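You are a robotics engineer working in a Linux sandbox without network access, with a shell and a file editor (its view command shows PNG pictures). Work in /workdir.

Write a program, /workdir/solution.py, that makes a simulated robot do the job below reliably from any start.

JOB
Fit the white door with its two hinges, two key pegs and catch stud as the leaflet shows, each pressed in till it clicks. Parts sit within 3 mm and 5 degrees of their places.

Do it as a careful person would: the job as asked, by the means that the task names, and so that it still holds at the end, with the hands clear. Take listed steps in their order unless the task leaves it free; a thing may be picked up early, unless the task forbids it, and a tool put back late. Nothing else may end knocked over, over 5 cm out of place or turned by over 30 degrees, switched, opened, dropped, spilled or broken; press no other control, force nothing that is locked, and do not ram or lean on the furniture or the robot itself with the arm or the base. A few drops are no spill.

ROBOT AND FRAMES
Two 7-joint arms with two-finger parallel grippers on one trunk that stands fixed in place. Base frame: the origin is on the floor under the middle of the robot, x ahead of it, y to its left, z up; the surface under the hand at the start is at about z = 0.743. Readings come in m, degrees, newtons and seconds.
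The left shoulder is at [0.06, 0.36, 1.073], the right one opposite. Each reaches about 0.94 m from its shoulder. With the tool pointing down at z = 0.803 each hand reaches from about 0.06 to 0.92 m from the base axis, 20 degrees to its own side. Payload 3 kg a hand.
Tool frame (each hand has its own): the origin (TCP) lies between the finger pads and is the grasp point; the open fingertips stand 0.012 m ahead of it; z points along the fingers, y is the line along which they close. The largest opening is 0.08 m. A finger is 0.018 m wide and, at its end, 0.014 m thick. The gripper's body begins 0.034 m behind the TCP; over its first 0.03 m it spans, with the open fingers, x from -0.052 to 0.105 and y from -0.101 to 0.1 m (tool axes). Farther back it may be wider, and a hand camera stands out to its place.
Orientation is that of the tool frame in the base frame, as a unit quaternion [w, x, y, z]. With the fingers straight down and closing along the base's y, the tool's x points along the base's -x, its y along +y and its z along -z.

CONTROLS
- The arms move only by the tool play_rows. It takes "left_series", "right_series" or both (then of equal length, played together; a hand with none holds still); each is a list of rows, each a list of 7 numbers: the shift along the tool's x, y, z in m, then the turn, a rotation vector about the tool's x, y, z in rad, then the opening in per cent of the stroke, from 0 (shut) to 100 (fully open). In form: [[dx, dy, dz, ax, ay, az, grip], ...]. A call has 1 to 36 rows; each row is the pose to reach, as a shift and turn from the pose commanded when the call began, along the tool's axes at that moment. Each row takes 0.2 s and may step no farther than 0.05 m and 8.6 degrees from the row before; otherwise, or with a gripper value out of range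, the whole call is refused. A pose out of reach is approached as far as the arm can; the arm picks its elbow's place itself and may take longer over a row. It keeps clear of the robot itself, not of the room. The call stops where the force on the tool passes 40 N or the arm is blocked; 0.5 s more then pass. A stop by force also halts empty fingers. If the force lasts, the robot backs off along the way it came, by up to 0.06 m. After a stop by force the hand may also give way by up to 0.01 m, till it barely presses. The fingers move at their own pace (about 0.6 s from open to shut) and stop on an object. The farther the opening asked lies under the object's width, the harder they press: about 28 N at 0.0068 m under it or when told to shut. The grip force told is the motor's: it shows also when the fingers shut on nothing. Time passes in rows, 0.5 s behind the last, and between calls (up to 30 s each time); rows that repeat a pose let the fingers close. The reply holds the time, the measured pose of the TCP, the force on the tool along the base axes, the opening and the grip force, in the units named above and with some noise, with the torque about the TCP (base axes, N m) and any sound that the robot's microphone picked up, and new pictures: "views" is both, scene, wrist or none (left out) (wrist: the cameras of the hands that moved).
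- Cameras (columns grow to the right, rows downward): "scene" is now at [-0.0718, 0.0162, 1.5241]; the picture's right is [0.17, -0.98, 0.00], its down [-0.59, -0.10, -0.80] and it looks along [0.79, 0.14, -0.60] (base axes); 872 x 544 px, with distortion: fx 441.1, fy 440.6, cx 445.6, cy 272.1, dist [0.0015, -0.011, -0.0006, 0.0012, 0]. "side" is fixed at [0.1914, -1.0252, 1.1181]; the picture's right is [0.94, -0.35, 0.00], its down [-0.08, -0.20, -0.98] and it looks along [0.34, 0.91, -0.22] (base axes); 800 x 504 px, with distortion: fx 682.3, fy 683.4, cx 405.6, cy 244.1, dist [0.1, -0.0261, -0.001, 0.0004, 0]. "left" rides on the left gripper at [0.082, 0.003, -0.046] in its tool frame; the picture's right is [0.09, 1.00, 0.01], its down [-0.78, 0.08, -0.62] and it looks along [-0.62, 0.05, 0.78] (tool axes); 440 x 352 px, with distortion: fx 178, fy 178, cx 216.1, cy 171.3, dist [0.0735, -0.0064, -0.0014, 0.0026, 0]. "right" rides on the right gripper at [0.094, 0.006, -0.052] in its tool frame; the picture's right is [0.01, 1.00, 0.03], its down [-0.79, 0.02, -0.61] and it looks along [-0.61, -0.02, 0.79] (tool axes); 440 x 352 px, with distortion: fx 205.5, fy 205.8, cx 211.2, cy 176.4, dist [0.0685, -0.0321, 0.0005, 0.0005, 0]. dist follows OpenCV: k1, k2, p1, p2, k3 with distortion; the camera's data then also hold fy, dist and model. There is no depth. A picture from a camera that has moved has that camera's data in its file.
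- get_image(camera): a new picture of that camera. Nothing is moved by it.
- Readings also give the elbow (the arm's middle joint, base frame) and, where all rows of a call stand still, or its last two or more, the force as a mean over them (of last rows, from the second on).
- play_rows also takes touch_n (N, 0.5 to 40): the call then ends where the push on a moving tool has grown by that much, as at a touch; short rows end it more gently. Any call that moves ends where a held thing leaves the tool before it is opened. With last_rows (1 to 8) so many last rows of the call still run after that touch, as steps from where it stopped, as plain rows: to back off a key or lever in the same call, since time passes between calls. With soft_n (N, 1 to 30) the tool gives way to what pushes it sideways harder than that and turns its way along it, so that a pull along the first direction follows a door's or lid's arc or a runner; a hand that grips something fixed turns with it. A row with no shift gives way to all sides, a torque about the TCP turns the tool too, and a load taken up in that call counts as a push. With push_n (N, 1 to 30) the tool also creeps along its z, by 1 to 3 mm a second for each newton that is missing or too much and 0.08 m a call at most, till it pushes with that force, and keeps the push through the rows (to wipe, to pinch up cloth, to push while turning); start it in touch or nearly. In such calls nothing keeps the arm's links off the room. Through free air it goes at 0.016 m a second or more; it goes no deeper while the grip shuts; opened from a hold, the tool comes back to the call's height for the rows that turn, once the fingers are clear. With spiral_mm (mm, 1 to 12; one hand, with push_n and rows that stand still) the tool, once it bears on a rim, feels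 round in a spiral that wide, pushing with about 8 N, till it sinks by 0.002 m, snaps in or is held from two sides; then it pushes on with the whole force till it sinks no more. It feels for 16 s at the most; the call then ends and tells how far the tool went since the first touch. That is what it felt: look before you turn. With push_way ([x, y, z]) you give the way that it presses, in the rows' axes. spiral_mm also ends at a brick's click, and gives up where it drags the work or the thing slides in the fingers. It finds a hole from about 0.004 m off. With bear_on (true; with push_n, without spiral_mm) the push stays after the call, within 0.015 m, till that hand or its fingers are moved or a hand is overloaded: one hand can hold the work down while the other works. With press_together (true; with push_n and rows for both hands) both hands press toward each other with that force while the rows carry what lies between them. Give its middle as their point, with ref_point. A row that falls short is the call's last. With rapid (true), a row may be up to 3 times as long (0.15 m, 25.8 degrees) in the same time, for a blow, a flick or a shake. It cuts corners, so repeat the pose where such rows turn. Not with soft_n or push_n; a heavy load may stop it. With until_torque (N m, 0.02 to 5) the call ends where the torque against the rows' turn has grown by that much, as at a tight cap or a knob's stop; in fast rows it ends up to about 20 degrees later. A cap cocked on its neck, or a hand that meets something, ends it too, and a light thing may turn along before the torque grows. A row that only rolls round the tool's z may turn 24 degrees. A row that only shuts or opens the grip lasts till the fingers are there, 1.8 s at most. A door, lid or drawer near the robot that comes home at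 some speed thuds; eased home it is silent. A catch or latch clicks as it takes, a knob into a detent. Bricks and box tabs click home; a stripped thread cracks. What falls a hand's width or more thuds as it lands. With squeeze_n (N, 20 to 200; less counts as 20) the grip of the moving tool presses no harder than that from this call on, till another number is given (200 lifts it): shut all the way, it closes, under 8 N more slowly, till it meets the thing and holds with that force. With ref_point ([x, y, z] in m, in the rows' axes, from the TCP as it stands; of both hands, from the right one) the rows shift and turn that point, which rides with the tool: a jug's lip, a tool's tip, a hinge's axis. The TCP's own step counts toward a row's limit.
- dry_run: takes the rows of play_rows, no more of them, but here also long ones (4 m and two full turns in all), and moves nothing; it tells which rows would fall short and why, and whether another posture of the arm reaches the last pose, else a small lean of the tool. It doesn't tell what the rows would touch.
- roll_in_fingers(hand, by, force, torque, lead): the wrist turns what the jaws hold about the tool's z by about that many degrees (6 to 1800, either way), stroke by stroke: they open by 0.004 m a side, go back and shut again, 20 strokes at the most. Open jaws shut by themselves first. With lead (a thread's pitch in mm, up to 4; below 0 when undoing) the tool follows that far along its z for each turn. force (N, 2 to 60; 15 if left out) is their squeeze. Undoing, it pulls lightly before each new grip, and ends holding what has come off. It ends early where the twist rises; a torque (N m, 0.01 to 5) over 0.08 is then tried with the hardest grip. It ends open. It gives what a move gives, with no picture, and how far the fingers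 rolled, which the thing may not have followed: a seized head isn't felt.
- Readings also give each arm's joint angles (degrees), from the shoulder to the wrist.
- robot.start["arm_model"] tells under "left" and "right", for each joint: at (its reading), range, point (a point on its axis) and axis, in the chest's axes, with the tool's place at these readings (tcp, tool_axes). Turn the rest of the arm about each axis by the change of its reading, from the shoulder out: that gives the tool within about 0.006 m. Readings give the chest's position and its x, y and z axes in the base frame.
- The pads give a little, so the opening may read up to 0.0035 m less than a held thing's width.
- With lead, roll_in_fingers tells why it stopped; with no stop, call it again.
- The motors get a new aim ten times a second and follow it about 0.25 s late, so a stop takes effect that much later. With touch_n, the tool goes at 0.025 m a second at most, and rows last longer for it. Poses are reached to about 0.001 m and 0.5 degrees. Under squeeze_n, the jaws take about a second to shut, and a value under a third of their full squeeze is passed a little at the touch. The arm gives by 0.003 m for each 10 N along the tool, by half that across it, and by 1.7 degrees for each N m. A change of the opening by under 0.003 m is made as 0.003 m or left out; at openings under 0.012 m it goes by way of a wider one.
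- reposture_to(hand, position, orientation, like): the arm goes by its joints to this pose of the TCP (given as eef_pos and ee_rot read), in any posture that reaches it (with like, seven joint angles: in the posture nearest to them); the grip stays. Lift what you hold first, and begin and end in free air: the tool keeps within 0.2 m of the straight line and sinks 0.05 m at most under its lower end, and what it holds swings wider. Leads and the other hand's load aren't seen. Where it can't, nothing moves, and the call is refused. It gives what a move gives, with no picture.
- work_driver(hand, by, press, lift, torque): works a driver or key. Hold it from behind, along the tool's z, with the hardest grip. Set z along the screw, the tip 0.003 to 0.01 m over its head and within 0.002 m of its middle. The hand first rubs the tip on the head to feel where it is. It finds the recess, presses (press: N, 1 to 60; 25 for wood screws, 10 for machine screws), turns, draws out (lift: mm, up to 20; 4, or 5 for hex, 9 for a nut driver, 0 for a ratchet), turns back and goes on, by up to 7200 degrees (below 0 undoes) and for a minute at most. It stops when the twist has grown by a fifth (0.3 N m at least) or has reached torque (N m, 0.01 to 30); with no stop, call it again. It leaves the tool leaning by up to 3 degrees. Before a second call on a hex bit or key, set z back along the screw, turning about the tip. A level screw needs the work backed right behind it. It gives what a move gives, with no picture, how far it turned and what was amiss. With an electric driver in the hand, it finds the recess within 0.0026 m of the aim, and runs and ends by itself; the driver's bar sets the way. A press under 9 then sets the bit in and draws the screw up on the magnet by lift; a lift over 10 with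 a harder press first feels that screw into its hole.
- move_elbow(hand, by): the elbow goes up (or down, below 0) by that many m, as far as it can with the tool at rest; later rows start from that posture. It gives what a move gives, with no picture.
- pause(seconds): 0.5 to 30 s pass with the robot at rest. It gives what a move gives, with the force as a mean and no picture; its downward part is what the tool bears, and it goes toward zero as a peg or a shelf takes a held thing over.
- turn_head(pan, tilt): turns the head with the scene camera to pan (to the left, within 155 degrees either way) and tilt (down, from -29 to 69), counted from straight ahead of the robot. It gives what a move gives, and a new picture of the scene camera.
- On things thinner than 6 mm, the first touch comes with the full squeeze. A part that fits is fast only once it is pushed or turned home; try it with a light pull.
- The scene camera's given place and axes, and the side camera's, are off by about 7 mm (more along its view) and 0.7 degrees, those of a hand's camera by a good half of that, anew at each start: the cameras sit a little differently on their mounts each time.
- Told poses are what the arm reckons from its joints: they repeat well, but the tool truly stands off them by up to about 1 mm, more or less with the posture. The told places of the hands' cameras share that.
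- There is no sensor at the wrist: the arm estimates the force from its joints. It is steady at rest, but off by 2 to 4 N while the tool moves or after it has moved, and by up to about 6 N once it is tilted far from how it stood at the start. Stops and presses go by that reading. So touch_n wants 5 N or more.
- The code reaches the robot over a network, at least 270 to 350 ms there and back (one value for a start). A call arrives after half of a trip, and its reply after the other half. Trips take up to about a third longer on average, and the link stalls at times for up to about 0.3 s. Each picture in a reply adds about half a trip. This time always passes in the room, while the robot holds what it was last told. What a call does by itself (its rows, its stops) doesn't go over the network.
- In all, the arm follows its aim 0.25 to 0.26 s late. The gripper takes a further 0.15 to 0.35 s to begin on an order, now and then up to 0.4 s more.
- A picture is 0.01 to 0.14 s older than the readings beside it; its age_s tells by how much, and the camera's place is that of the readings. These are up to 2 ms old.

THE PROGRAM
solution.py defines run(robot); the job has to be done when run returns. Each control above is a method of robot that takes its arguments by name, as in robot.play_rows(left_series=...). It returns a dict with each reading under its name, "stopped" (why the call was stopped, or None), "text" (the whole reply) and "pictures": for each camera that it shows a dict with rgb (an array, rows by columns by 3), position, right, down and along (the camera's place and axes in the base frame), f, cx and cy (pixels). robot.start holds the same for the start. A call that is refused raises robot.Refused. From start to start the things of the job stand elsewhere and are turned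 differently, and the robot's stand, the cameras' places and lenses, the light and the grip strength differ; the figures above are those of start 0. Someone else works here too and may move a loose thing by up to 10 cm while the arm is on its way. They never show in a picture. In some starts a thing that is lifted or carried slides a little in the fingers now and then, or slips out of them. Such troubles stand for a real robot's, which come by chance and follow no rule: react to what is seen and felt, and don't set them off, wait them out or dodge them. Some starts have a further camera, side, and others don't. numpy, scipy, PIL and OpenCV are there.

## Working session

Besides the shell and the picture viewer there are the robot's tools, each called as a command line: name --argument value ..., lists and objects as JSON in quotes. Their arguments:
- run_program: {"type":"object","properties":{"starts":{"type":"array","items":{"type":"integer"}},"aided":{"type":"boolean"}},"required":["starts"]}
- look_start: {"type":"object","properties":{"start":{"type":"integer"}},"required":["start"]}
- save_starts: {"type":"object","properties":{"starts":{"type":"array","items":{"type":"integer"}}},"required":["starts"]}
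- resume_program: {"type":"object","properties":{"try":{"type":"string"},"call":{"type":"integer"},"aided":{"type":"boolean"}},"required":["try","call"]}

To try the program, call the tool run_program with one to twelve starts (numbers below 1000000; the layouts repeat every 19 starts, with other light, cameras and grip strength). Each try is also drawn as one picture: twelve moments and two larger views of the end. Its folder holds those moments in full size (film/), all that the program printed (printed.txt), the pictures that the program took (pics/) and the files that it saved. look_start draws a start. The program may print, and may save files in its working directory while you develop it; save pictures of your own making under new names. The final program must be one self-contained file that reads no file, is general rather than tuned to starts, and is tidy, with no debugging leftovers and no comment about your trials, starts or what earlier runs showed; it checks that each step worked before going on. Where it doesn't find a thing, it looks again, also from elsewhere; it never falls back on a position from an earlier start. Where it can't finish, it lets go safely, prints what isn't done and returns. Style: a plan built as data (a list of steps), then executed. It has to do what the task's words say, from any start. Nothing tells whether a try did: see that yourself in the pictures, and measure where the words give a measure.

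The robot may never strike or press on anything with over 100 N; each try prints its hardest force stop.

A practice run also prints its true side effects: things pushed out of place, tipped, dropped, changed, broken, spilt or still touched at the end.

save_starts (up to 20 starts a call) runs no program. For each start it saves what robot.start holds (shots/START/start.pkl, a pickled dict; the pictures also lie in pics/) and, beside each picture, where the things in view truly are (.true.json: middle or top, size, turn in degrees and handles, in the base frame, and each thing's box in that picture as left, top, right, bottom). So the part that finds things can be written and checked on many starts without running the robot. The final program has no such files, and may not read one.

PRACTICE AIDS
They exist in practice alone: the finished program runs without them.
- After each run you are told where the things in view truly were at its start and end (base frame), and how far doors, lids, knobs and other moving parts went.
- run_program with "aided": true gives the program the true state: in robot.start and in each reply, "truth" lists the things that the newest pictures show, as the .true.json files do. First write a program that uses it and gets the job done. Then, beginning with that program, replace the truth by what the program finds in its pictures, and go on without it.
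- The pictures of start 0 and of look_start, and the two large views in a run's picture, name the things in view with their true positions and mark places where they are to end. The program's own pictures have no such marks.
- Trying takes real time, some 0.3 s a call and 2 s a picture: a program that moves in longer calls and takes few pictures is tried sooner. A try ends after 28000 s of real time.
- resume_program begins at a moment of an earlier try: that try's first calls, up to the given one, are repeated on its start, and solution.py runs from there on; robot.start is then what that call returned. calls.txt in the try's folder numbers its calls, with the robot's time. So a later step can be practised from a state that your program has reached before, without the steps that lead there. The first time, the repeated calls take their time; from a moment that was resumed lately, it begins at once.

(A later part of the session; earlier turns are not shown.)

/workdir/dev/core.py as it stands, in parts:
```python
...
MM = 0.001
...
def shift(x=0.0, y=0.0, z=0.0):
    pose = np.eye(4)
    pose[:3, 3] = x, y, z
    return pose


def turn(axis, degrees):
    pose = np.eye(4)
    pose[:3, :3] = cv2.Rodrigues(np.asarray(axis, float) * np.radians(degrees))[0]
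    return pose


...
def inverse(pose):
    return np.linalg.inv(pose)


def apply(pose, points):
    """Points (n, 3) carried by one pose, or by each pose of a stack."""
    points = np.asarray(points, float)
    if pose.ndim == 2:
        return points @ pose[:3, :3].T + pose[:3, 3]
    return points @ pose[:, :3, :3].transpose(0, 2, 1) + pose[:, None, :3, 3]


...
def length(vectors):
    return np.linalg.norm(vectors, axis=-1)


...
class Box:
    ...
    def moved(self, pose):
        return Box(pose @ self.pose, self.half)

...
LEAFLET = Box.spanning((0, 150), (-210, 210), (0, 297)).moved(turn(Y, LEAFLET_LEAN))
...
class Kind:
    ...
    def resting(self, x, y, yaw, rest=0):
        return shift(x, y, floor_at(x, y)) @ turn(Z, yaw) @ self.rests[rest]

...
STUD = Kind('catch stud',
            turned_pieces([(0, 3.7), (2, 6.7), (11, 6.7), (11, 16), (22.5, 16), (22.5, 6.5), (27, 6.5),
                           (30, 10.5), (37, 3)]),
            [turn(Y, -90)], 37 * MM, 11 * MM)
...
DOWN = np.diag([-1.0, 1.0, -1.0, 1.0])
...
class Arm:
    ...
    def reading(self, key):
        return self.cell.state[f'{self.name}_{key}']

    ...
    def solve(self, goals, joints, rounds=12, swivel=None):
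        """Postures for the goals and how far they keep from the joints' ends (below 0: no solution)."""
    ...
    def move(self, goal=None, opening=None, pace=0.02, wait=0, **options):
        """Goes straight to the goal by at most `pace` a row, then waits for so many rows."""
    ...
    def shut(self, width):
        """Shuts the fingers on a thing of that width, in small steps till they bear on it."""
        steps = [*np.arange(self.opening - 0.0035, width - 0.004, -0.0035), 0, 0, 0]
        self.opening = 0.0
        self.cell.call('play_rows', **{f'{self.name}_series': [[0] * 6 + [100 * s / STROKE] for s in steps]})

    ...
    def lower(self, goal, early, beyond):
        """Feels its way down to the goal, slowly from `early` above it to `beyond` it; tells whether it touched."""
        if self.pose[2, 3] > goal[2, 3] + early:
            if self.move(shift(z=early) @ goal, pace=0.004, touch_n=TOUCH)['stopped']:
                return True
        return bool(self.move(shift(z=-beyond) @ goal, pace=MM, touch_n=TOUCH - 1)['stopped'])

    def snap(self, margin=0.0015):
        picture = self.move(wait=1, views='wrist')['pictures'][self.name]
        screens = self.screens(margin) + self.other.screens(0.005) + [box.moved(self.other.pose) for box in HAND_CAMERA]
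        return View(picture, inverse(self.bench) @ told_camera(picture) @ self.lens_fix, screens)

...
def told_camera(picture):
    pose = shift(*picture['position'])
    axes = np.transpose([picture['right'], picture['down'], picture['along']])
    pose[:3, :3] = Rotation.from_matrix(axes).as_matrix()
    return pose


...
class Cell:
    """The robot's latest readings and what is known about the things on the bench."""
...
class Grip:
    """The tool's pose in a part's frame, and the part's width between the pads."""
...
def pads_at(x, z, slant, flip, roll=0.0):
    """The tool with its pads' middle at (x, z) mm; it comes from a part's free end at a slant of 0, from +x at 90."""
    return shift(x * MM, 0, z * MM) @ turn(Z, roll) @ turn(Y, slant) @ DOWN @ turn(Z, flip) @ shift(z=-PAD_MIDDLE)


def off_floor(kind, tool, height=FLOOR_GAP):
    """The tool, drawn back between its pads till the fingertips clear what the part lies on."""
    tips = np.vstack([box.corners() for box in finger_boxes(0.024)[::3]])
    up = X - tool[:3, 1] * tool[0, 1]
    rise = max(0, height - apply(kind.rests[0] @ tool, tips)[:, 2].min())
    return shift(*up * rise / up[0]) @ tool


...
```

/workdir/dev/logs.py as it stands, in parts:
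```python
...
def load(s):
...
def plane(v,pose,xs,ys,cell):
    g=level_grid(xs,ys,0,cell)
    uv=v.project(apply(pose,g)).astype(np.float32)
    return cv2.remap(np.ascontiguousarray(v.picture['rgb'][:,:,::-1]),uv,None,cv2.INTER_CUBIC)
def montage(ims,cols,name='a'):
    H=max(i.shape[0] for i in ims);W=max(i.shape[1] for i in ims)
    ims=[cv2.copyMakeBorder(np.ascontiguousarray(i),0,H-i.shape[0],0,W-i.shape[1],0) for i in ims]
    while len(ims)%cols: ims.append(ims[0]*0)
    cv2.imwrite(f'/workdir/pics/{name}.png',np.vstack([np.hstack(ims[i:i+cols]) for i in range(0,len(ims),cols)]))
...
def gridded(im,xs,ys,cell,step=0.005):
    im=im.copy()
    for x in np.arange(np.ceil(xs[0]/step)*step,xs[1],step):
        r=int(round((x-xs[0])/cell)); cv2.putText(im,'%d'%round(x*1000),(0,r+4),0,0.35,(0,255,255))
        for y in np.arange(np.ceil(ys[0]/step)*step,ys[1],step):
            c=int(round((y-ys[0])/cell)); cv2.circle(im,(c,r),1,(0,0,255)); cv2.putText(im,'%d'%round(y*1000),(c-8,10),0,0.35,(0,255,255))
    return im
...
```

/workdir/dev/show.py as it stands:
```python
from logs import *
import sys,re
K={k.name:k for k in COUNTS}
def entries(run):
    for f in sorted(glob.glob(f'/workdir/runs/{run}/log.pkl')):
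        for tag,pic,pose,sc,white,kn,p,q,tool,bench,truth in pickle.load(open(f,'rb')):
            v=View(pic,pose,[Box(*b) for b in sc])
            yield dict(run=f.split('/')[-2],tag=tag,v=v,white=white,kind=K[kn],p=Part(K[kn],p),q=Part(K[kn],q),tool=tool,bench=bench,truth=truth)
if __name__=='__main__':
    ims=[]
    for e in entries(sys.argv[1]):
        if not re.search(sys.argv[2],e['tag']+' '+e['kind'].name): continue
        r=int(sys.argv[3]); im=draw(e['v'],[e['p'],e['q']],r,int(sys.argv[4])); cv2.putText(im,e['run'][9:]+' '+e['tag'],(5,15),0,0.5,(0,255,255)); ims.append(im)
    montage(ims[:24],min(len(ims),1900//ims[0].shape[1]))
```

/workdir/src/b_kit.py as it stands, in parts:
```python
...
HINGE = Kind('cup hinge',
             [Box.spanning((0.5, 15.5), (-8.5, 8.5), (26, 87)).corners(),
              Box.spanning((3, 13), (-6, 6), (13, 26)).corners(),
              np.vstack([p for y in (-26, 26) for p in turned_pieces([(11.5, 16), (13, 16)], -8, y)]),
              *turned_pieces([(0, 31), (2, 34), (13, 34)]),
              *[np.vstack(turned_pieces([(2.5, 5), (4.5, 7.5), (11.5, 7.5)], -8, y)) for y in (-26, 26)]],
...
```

View /workdir/pics/a.png

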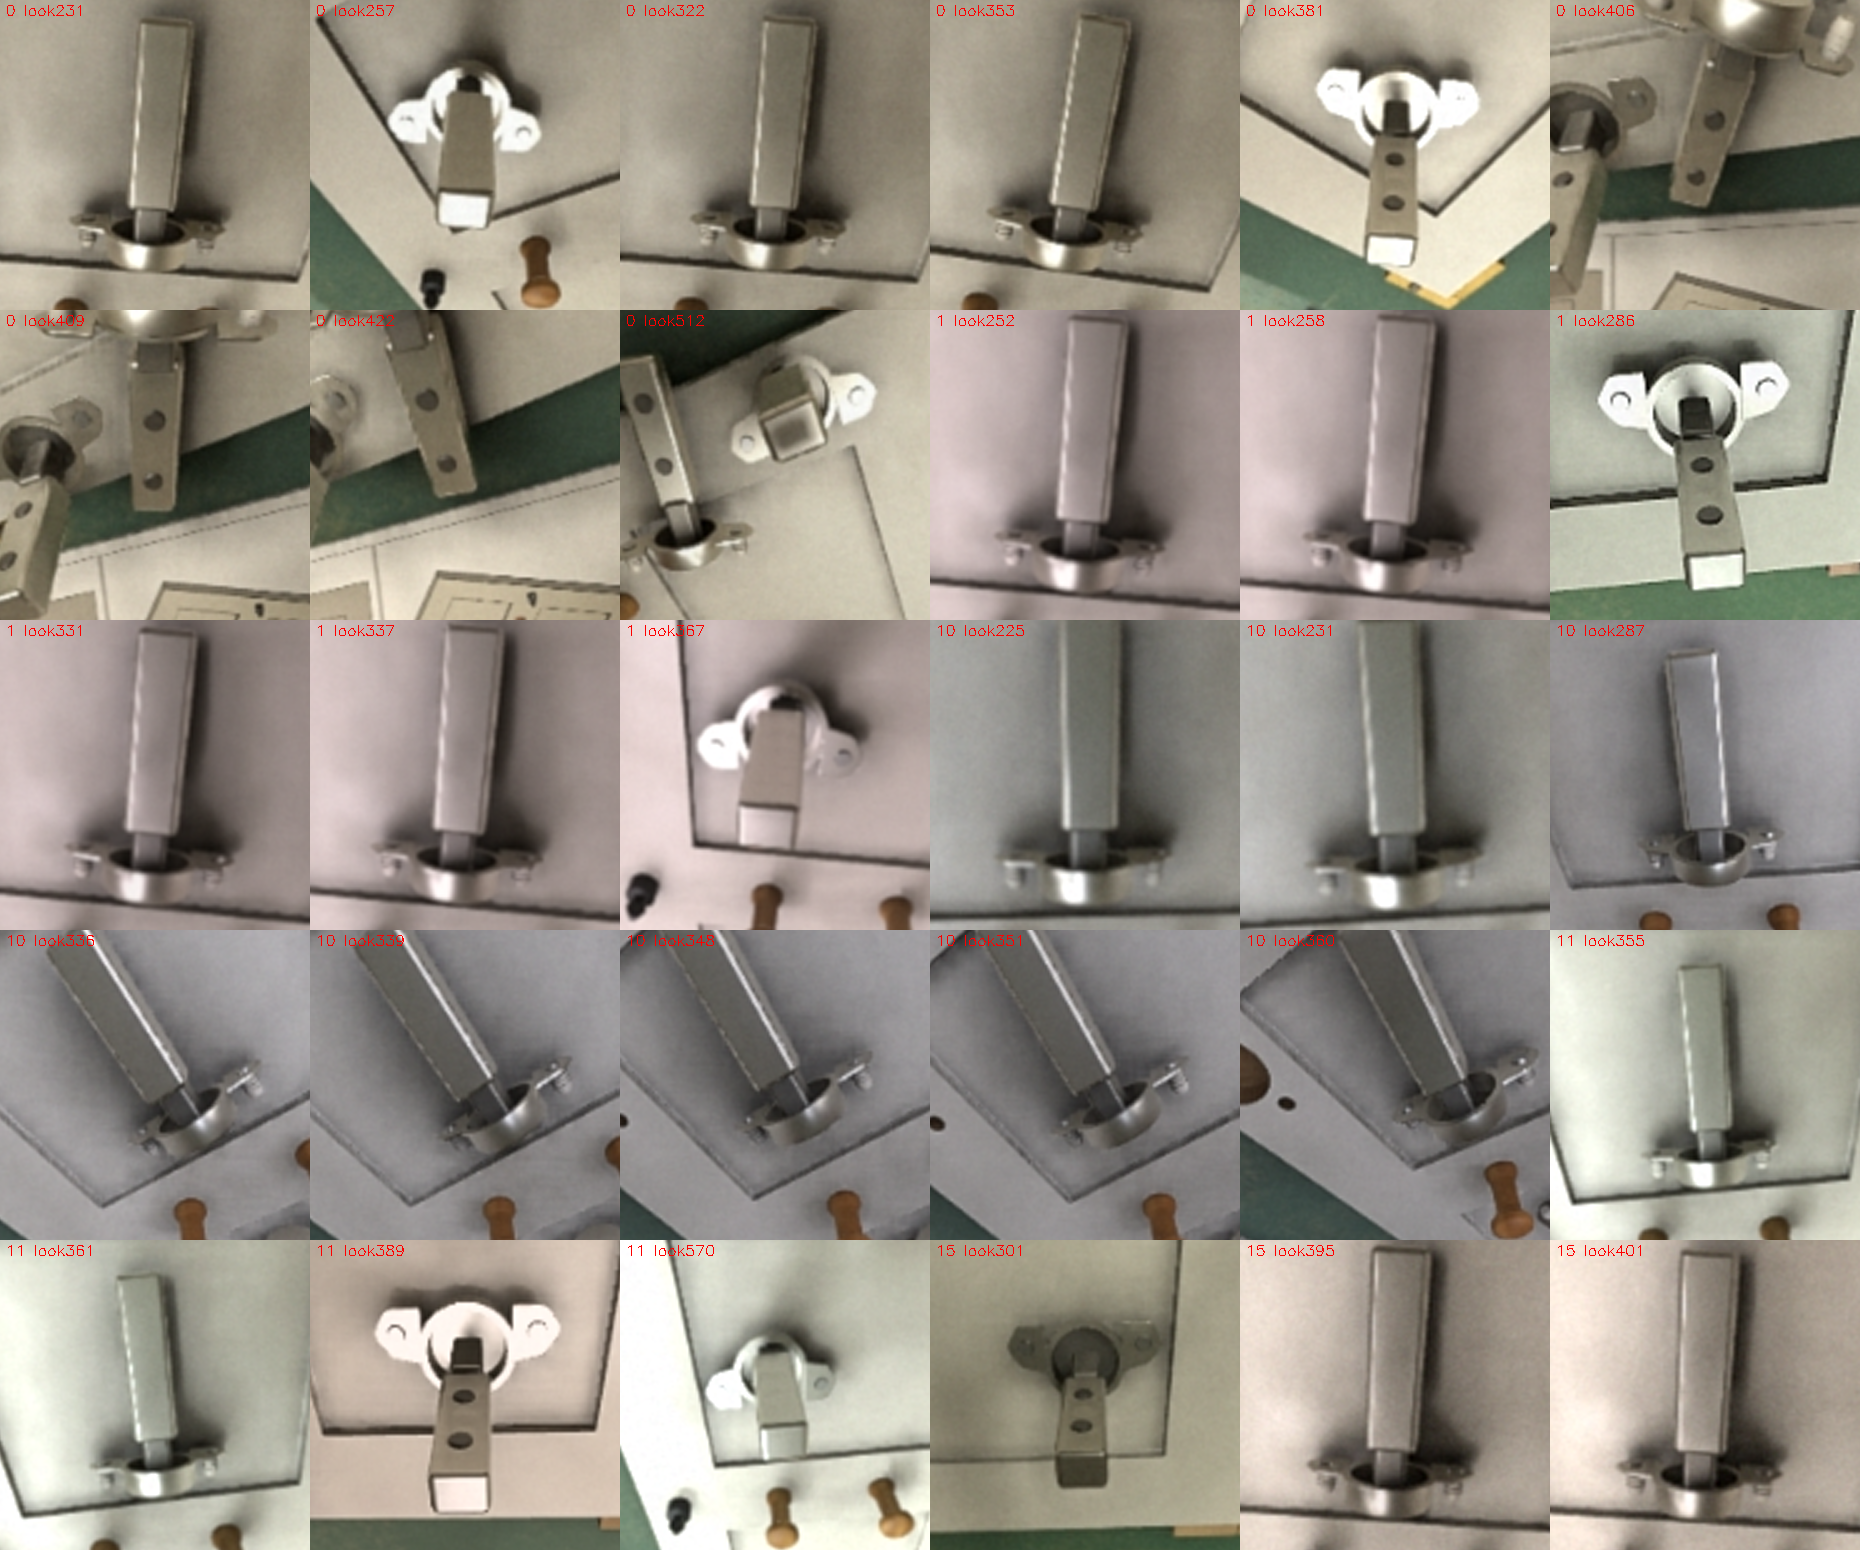

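```bash
cd /workdir && sed -n '80,92p' runs/015_start9/calls.txt; sed -n '4,9p' runs/015_start11/notes.txt | cut -c1-200; cat > solution.py <<'E'
import numpy as np
def run(robot):
    def st(r,tag):
        t=[x for x in r.get('truth',[]) if x['name']=='catch stud']
        print(tag,r['clock'],r['right_width'],[(x['centre'],x['yaw'],x['tilt']) for x in t])
    def rows(o,n,dz=0,**k): return robot.play_rows(right_series=[[0,0,dz*(i+1)/n,0,0,0,o/0.8] for i in range(n)],**k)
    st(rows(0,1,views='wrist'),'held')
    st(rows(9.4,5),'open')
    for k in range(3): st(rows(9.4,3),'wait')
    st(rows(26.7,3),'open')
    for k in range(3): st(rows(26.7,3),'wait')
    st(rows(26.7,6,-0.045),'up')
    for k in range(4): st(rows(26.7,3),'wait')
    st(rows(26.7,1,views='wrist'),'pic')
E
```

```text
80 182.8 s play_rows
81 184.0 s play_rows
82 189.8 s reposture_to
83 191.1 s play_rows
84 194.2 s play_rows
85 197.3 s play_rows
86 199.1 s play_rows
87 201.4 s play_rows
88 203.4 s play_rows
89 204.4 s play_rows
90 207.6 s reposture_to
91 211.5 s reposture_to
92 212.7 s play_rows
  69 plan r:w7z1a90/-10->stud0(-100,-120,-20) r:w16z20a40/0->stud0(-102,0,0)
  72 look r stud0(-21,-349,173)0.62 d[0.  0.1 0.2] r[-0.4  0.  -0. ] true[-0.8  0.3 -0.4] dtilt 0 w 0.0799
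  75 hover r stud0(-20,-349,175)0.71 d[ 0.  -0.3  0.5] r[1.7 0.  0. ] true[-0.8  0.2 -0.7] dtilt 0 w 0.0349
  79 shut r 0.0067 F [ 0.  0. -2.] w 0.0056 
  81 held r stud0(-21,-350,174) d[-0. -0. -0.] r[ 0. -0.  0.] true[-0.3 -0.3 -0.8] dtilt -0 w 0.0056
  83 held r stud0(-100,-120,-20)0.06 d[-0.2 -0.1 -0.1] r[ 0.1 -0.7  0. ] true[-0.8  0.1  0.3] dtilt -1 w 0.0056
```

resume_program --try "015_start9" --call 85 --aided true

```text
start 9: the program ran to its end; ended at 220 s after 15 calls; force stops 0; side effects: none; picture: runs/016_start9/film.png
truly, at the start (base frame, m): catch stud middle [0.684, -0.385, 0.753], turned -103.0 degrees; key peg middle [0.753, -0.486, 0.754], turned -126.0 degrees; key peg middle [0.755, -0.442, 0.754], turned -16.0 degrees; cup hinge middle [0.895, 0.087, 0.754], turned -16.0 degrees; cup hinge middle [0.779, 0.127, 0.754], turned 43.0 degrees; key cupboard door middle [0.728, -0.14, 0.754], turned -105.0 degrees
truly, at the end (base frame, m): catch stud middle [0.622, -0.241, 0.77], turned 61.0 degrees; key peg middle [0.753, -0.486, 0.754], turned -126.0 degrees; key peg middle [0.755, -0.442, 0.754], turned -16.0 degrees; cup hinge middle [0.895, 0.087, 0.754], turned -16.0 degrees; cup hinge middle [0.779, 0.127, 0.754], turned 43.0 degrees; key cupboard door middle [0.728, -0.14, 0.754], turned -105.0 degrees; fittings leaflet middle [0.992, -0.242, 0.877], turned -117.0 degrees
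held 198.3 0.0054 [([0.6, -0.231, 0.771], 26.0, 90)]
open 200.3 0.0088 [([0.6, -0.231, 0.77], -119.0, 90)]
wait 201.7 0.0088 [([0.6, -0.231, 0.77], -119.0, 90)]
wait 203.2 0.0088 [([0.6, -0.231, 0.77], -119.0, 90)]
wait 204.6 0.0088 [([0.6, -0.231, 0.77], -119.0, 90)]
open 206.8 0.0269 [([0.603, -0.233, 0.771], -119.0, 90)]
wait 208.2 0.0269 [([0.608, -0.236, 0.771], -118.0, 90)]
wait 209.6 0.0269 [([0.613, -0.239, 0.771], -119.0, 90)]
wait 211.1 0.0269 [([0.617, -0.244, 0.771], -120.0, 91)]
up 213.1 0.0269 [([0.617, -0.248, 0.771], -119.0, 90)]
wait 214.5 0.0269 [([0.618, -0.248, 0.77], -119.0, 90)]
wait 215.9 0.0269 [([0.619, -0.248, 0.771], -118.0, 90)]
wait 217.3 0.0269 [([0.622, -0.241, 0.77], 61.0, 90)]
wait 218.8 0.0269 [([0.622, -0.241, 0.77], 61.0, 90)]
pic 219.8 0.0269 [([0.622, -0.241, 0.77], 61.0, 90)]
```

```bash
cd /workdir/dev && cat > mkres.py <<'E'
"""prelude for resumed experiments: benches of a run"""
import pickle,sys,numpy as np
from core import *
L=pickle.load(open(f'/workdir/runs/{sys.argv[1]}/log.pkl','rb')); out={}
for tag,pic,pose,sc,white,kn,p,q,tool,bench,truth in L:
    fix=inverse(told_camera(pic))@bench@pose
    out[round(pic['f'],1)]=(bench.tolist(),fix.tolist(),np.array(white).tolist())
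print('CAL=',out)
print('''
def resumed(robot):
    cell=Cell(robot); cell.unseen=[]; cell.leaflet=LEAFLET.moved(shift(0.2))
    for arm in cell.arms.values():
        pic=robot.get_image(camera=arm.name)['pictures'][arm.name]
        arm.home=arm.solve((shift(0.36, 0.35 * arm.side - 0.05, 1.1) @ DOWN)[None],np.array([[0,-30,0,140,0,60,0.]]),40)[0][0]
        b,f,w=CAL.get(round(pic['f'],1),list(CAL.values())[0]); arm.bench,arm.lens_fix,arm.white=np.array(b),np.array(f),np.array(w)
    return cell
''')
E
(cat core.py; python mkres.py 015_start9; cat <<'E'
def run(robot):
    cell=resumed(robot); arm=cell.arms['right']
    def tr():
        x=[x for x in cell.state.get('truth',[]) if x['name']=='catch stud'][0]
        return apply(inverse(arm.bench),x['centre']),x['tilt']
    arm.snap(); print('start',tr(),arm.pose[:3,3])
    arm.move(shift(z=0.0011)@arm.pose,wait=2); print('raised',tr(),arm.pose[:3,3])
    arm.move(opening=0.0094,wait=4); arm.move(opening=0.026,wait=2)
    a=tr(); arm.move(wait=10); b=tr(); print('tip raised',a,b)
    arm.move(shift(z=0.03)@arm.pose)
    for k,(z,w,dz) in enumerate([(17,16,-0.5),(17,16,0),(17,16,0.5),(17,16,1),(17,16,2),(17,16,4),(17,16,'t'),(1,6.7,0),(17,16,'t'),(33,10.5,0),(33,10.5,'t'),(1,6.7,'t'),(17,16,'t')]):
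        a=tr()[0]; t0=cell.state['clock']; arm.snap(); b=tr()[0]; v=(b-a)/(cell.state['clock']-t0)
        if length(v)<0.0012: v*=0
        b=b+v*4
        grip=Grip(off_floor(STUD,pads_at(0,z,90,FLIP)),w*MM)
        goal=STUD.resting(b[0],b[1],-20)@grip.tool
        arm.move(shift(z=0.02)@goal,opening=w*MM+0.016); arm.move(goal,pace=0.008,touch_n=8); arm.shut(w*MM); wd=arm.reading('width')
        arm.move(shift(z=0.02)@goal); goal=STUD.resting(-0.1,-0.12,-20)@grip.tool; arm.move(shift(z=0.02)@goal)
        if dz=='t': arm.lower(goal,0.004,0.004)
        else: arm.move(shift(z=dz*MM)@goal,pace=0.003)
        h=arm.pose[2,3]-goal[2,3]; held=tr()
        arm.move(opening=wd+0.004,wait=4); arm.move(opening=w*MM+0.02,wait=2); arm.move(shift(z=0.03)@goal)
        a=tr(); arm.move(wait=6); b=tr(); print(z,dz,wd,round(h*1000,1),held,'moved',(a[0]-held[0])/MM,(b[0]-a[0])/MM)
FLIP=180
E
) > ../solution.py; python - <<'E'
from show import *
for e in entries('015_start9'):
    if e['tag'].startswith('held'): print((inverse(e['p'].pose)@e['tool']).round(2), pads_at(0,1,90,180).round(2)); break
E
```

```text
[[-0.    0.   -1.    0.01]
 [-0.    1.    0.    0.  ]
 [ 1.   -0.   -0.    0.  ]
 [ 0.    0.    0.    1.  ]] [[ 0.  0. -1.  0.]
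 [ 0. -1.  0.  0.]
 [-1. -0. -0.  0.]
 [ 0.  0.  0.  1.]]
```

```bash
cd /workdir && sed -i 's/^FLIP=180/FLIP=0/' solution.py
```

```text
(no output)
```

resume_program --try "015_start9" --call 85 --aided true

```text
start 9: the program ran to its end; ended at 471 s after 158 calls; force stops 0; side effects: none; picture: runs/017_start9/film.png
truly, at the start (base frame, m): catch stud middle [0.684, -0.385, 0.753], turned -103.0 degrees; key peg middle [0.753, -0.486, 0.754], turned -126.0 degrees; key peg middle [0.755, -0.442, 0.754], turned -16.0 degrees; cup hinge middle [0.895, 0.087, 0.754], turned -16.0 degrees; cup hinge middle [0.779, 0.127, 0.754], turned 43.0 degrees; key cupboard door middle [0.728, -0.14, 0.754], turned -105.0 degrees
truly, at the end (base frame, m): catch stud middle [0.605, -0.233, 0.77], turned -125.0 degrees; key peg middle [0.753, -0.486, 0.754], turned -126.0 degrees; key peg middle [0.755, -0.442, 0.754], turned -16.0 degrees; cup hinge middle [0.895, 0.087, 0.754], turned -16.0 degrees; cup hinge middle [0.779, 0.127, 0.754], turned 43.0 degrees; key cupboard door middle [0.728, -0.14, 0.754], turned -105.0 degrees; fittings leaflet middle [0.992, -0.242, 0.877], turned -117.0 degrees
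start (array([-0.1045, -0.1355,  0.0252]), 90) [-0.0839 -0.1263  0.0301]
raised (array([-0.1045, -0.1355,  0.0252]), 90) [-0.0839 -0.1262  0.0313]
tip raised (array([-0.0999, -0.1178,  0.0252]), 90) (array([-0.0999, -0.1178,  0.0252]), 90)
17 -0.5 0.0146 -0.2 (array([-0.1003, -0.1199,  0.0262]), 91) moved [ 0.  0. -1.] [0. 0. 0.]
17 0 0.0146 0.3 (array([-0.0991, -0.1207,  0.0262]), 91) moved [ 0.2557 -0.9667 -1.    ] [0. 0. 0.]
17 0.5 0.0146 0.6 (array([-0.0991, -0.1207,  0.0272]), 90) moved [ 0.  0. -2.] [0. 0. 0.]
17 1 0.0146 1.1 (array([-0.0991, -0.1207,  0.0272]), 91) moved [ 0.2557 -0.9667 -2.    ] [0. 0. 0.]
17 2 0.0146 2.3 (array([-0.1003, -0.1199,  0.0272]), 91) moved [ 0.2557 -0.9667 -2.    ] [0. 0. 0.]
17 4 0.0146 4.1 (array([-0.1003, -0.1199,  0.0302]), 89) moved [-0.4553 -2.1892 -5.    ] [0. 0. 0.]
17 t 0.0146 -0.4 (array([-0.1013, -0.1202,  0.0252]), 90) moved [0. 0. 0.] [0. 0. 0.]
1 0 0.0143 0.5 (array([-0.0967, -0.1221,  0.0272]), 90) moved [10.2352 -3.4987 -1.    ] [ 3.6675 -2.133   0.    ]
17 t 0.0146 0.5 (array([-0.1045, -0.12  ,  0.0252]), 90) moved [ 7.5344 -1.11    1.    ] [ 4.6342 -1.8772  0.    ]
33 0 0.0 -0.5 (array([-0.0219, -0.2482,  0.0082]), 90) moved [-8.5574  4.977   0.    ] [-3.6675  2.133   0.    ]
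33 t 0.0054 -0.2 (array([-0.0979, -0.1214,  0.0262]), 91) moved [ 0.  0. -1.] [0. 0. 0.]
1 t 0.0095 -0.8 (array([-0.1001, -0.1209,  0.0262]), 97) moved [-9.0127  2.7877  0.    ] [-4.3785  0.9105  0.    ]
17 t 0.0146 0.1 (array([-0.0964, -0.123 ,  0.0252]), 90) moved [0.711  1.2225 0.    ] [0. 0. 0.]
```

```bash
cd /workdir/dev && cat > t6.py <<'E'
from show import *
ims=[]
E_=[e for e in entries('015*') if e['kind'] is HINGE and e['tag'].startswith('look')]
def get(r,t): return [e for e in E_ if e['run']==f'015_start{r}' and e['tag']==f'look{t}'][0]
c=0.00018
for r,t in((0,381),(1,286),(11,389)):
    e=get(r,t); xs,ys=(-0.03,0.03),(-0.04,0.04)
    ims.append(gridded(plane(e['v'],e['q'].pose@shift(z=0.0125),xs,ys,c),xs,ys,c))
for r,t in((0,381),(1,286),(11,389)):
    e=get(r,t); xs,ys=(0.01,0.095),(-0.02,0.02)
    ims.append(gridded(plane(e['v'],e['q'].pose@shift(x=0.0005)@turn(Y,-90),xs,ys,c),xs,ys,c))
for r,t in((0,231),(1,252),(0,302)):
    e=get(r,t); xs,ys=(-0.005,0.095),(-0.04,0.04)
    ims.append(gridded(plane(e['v'],e['p'].pose@shift(x=0.0155)@turn(Y,-90),xs,ys,c),xs,ys,c))
montage(ims,3)
E
python t6.py
```

```text
(no output)
```

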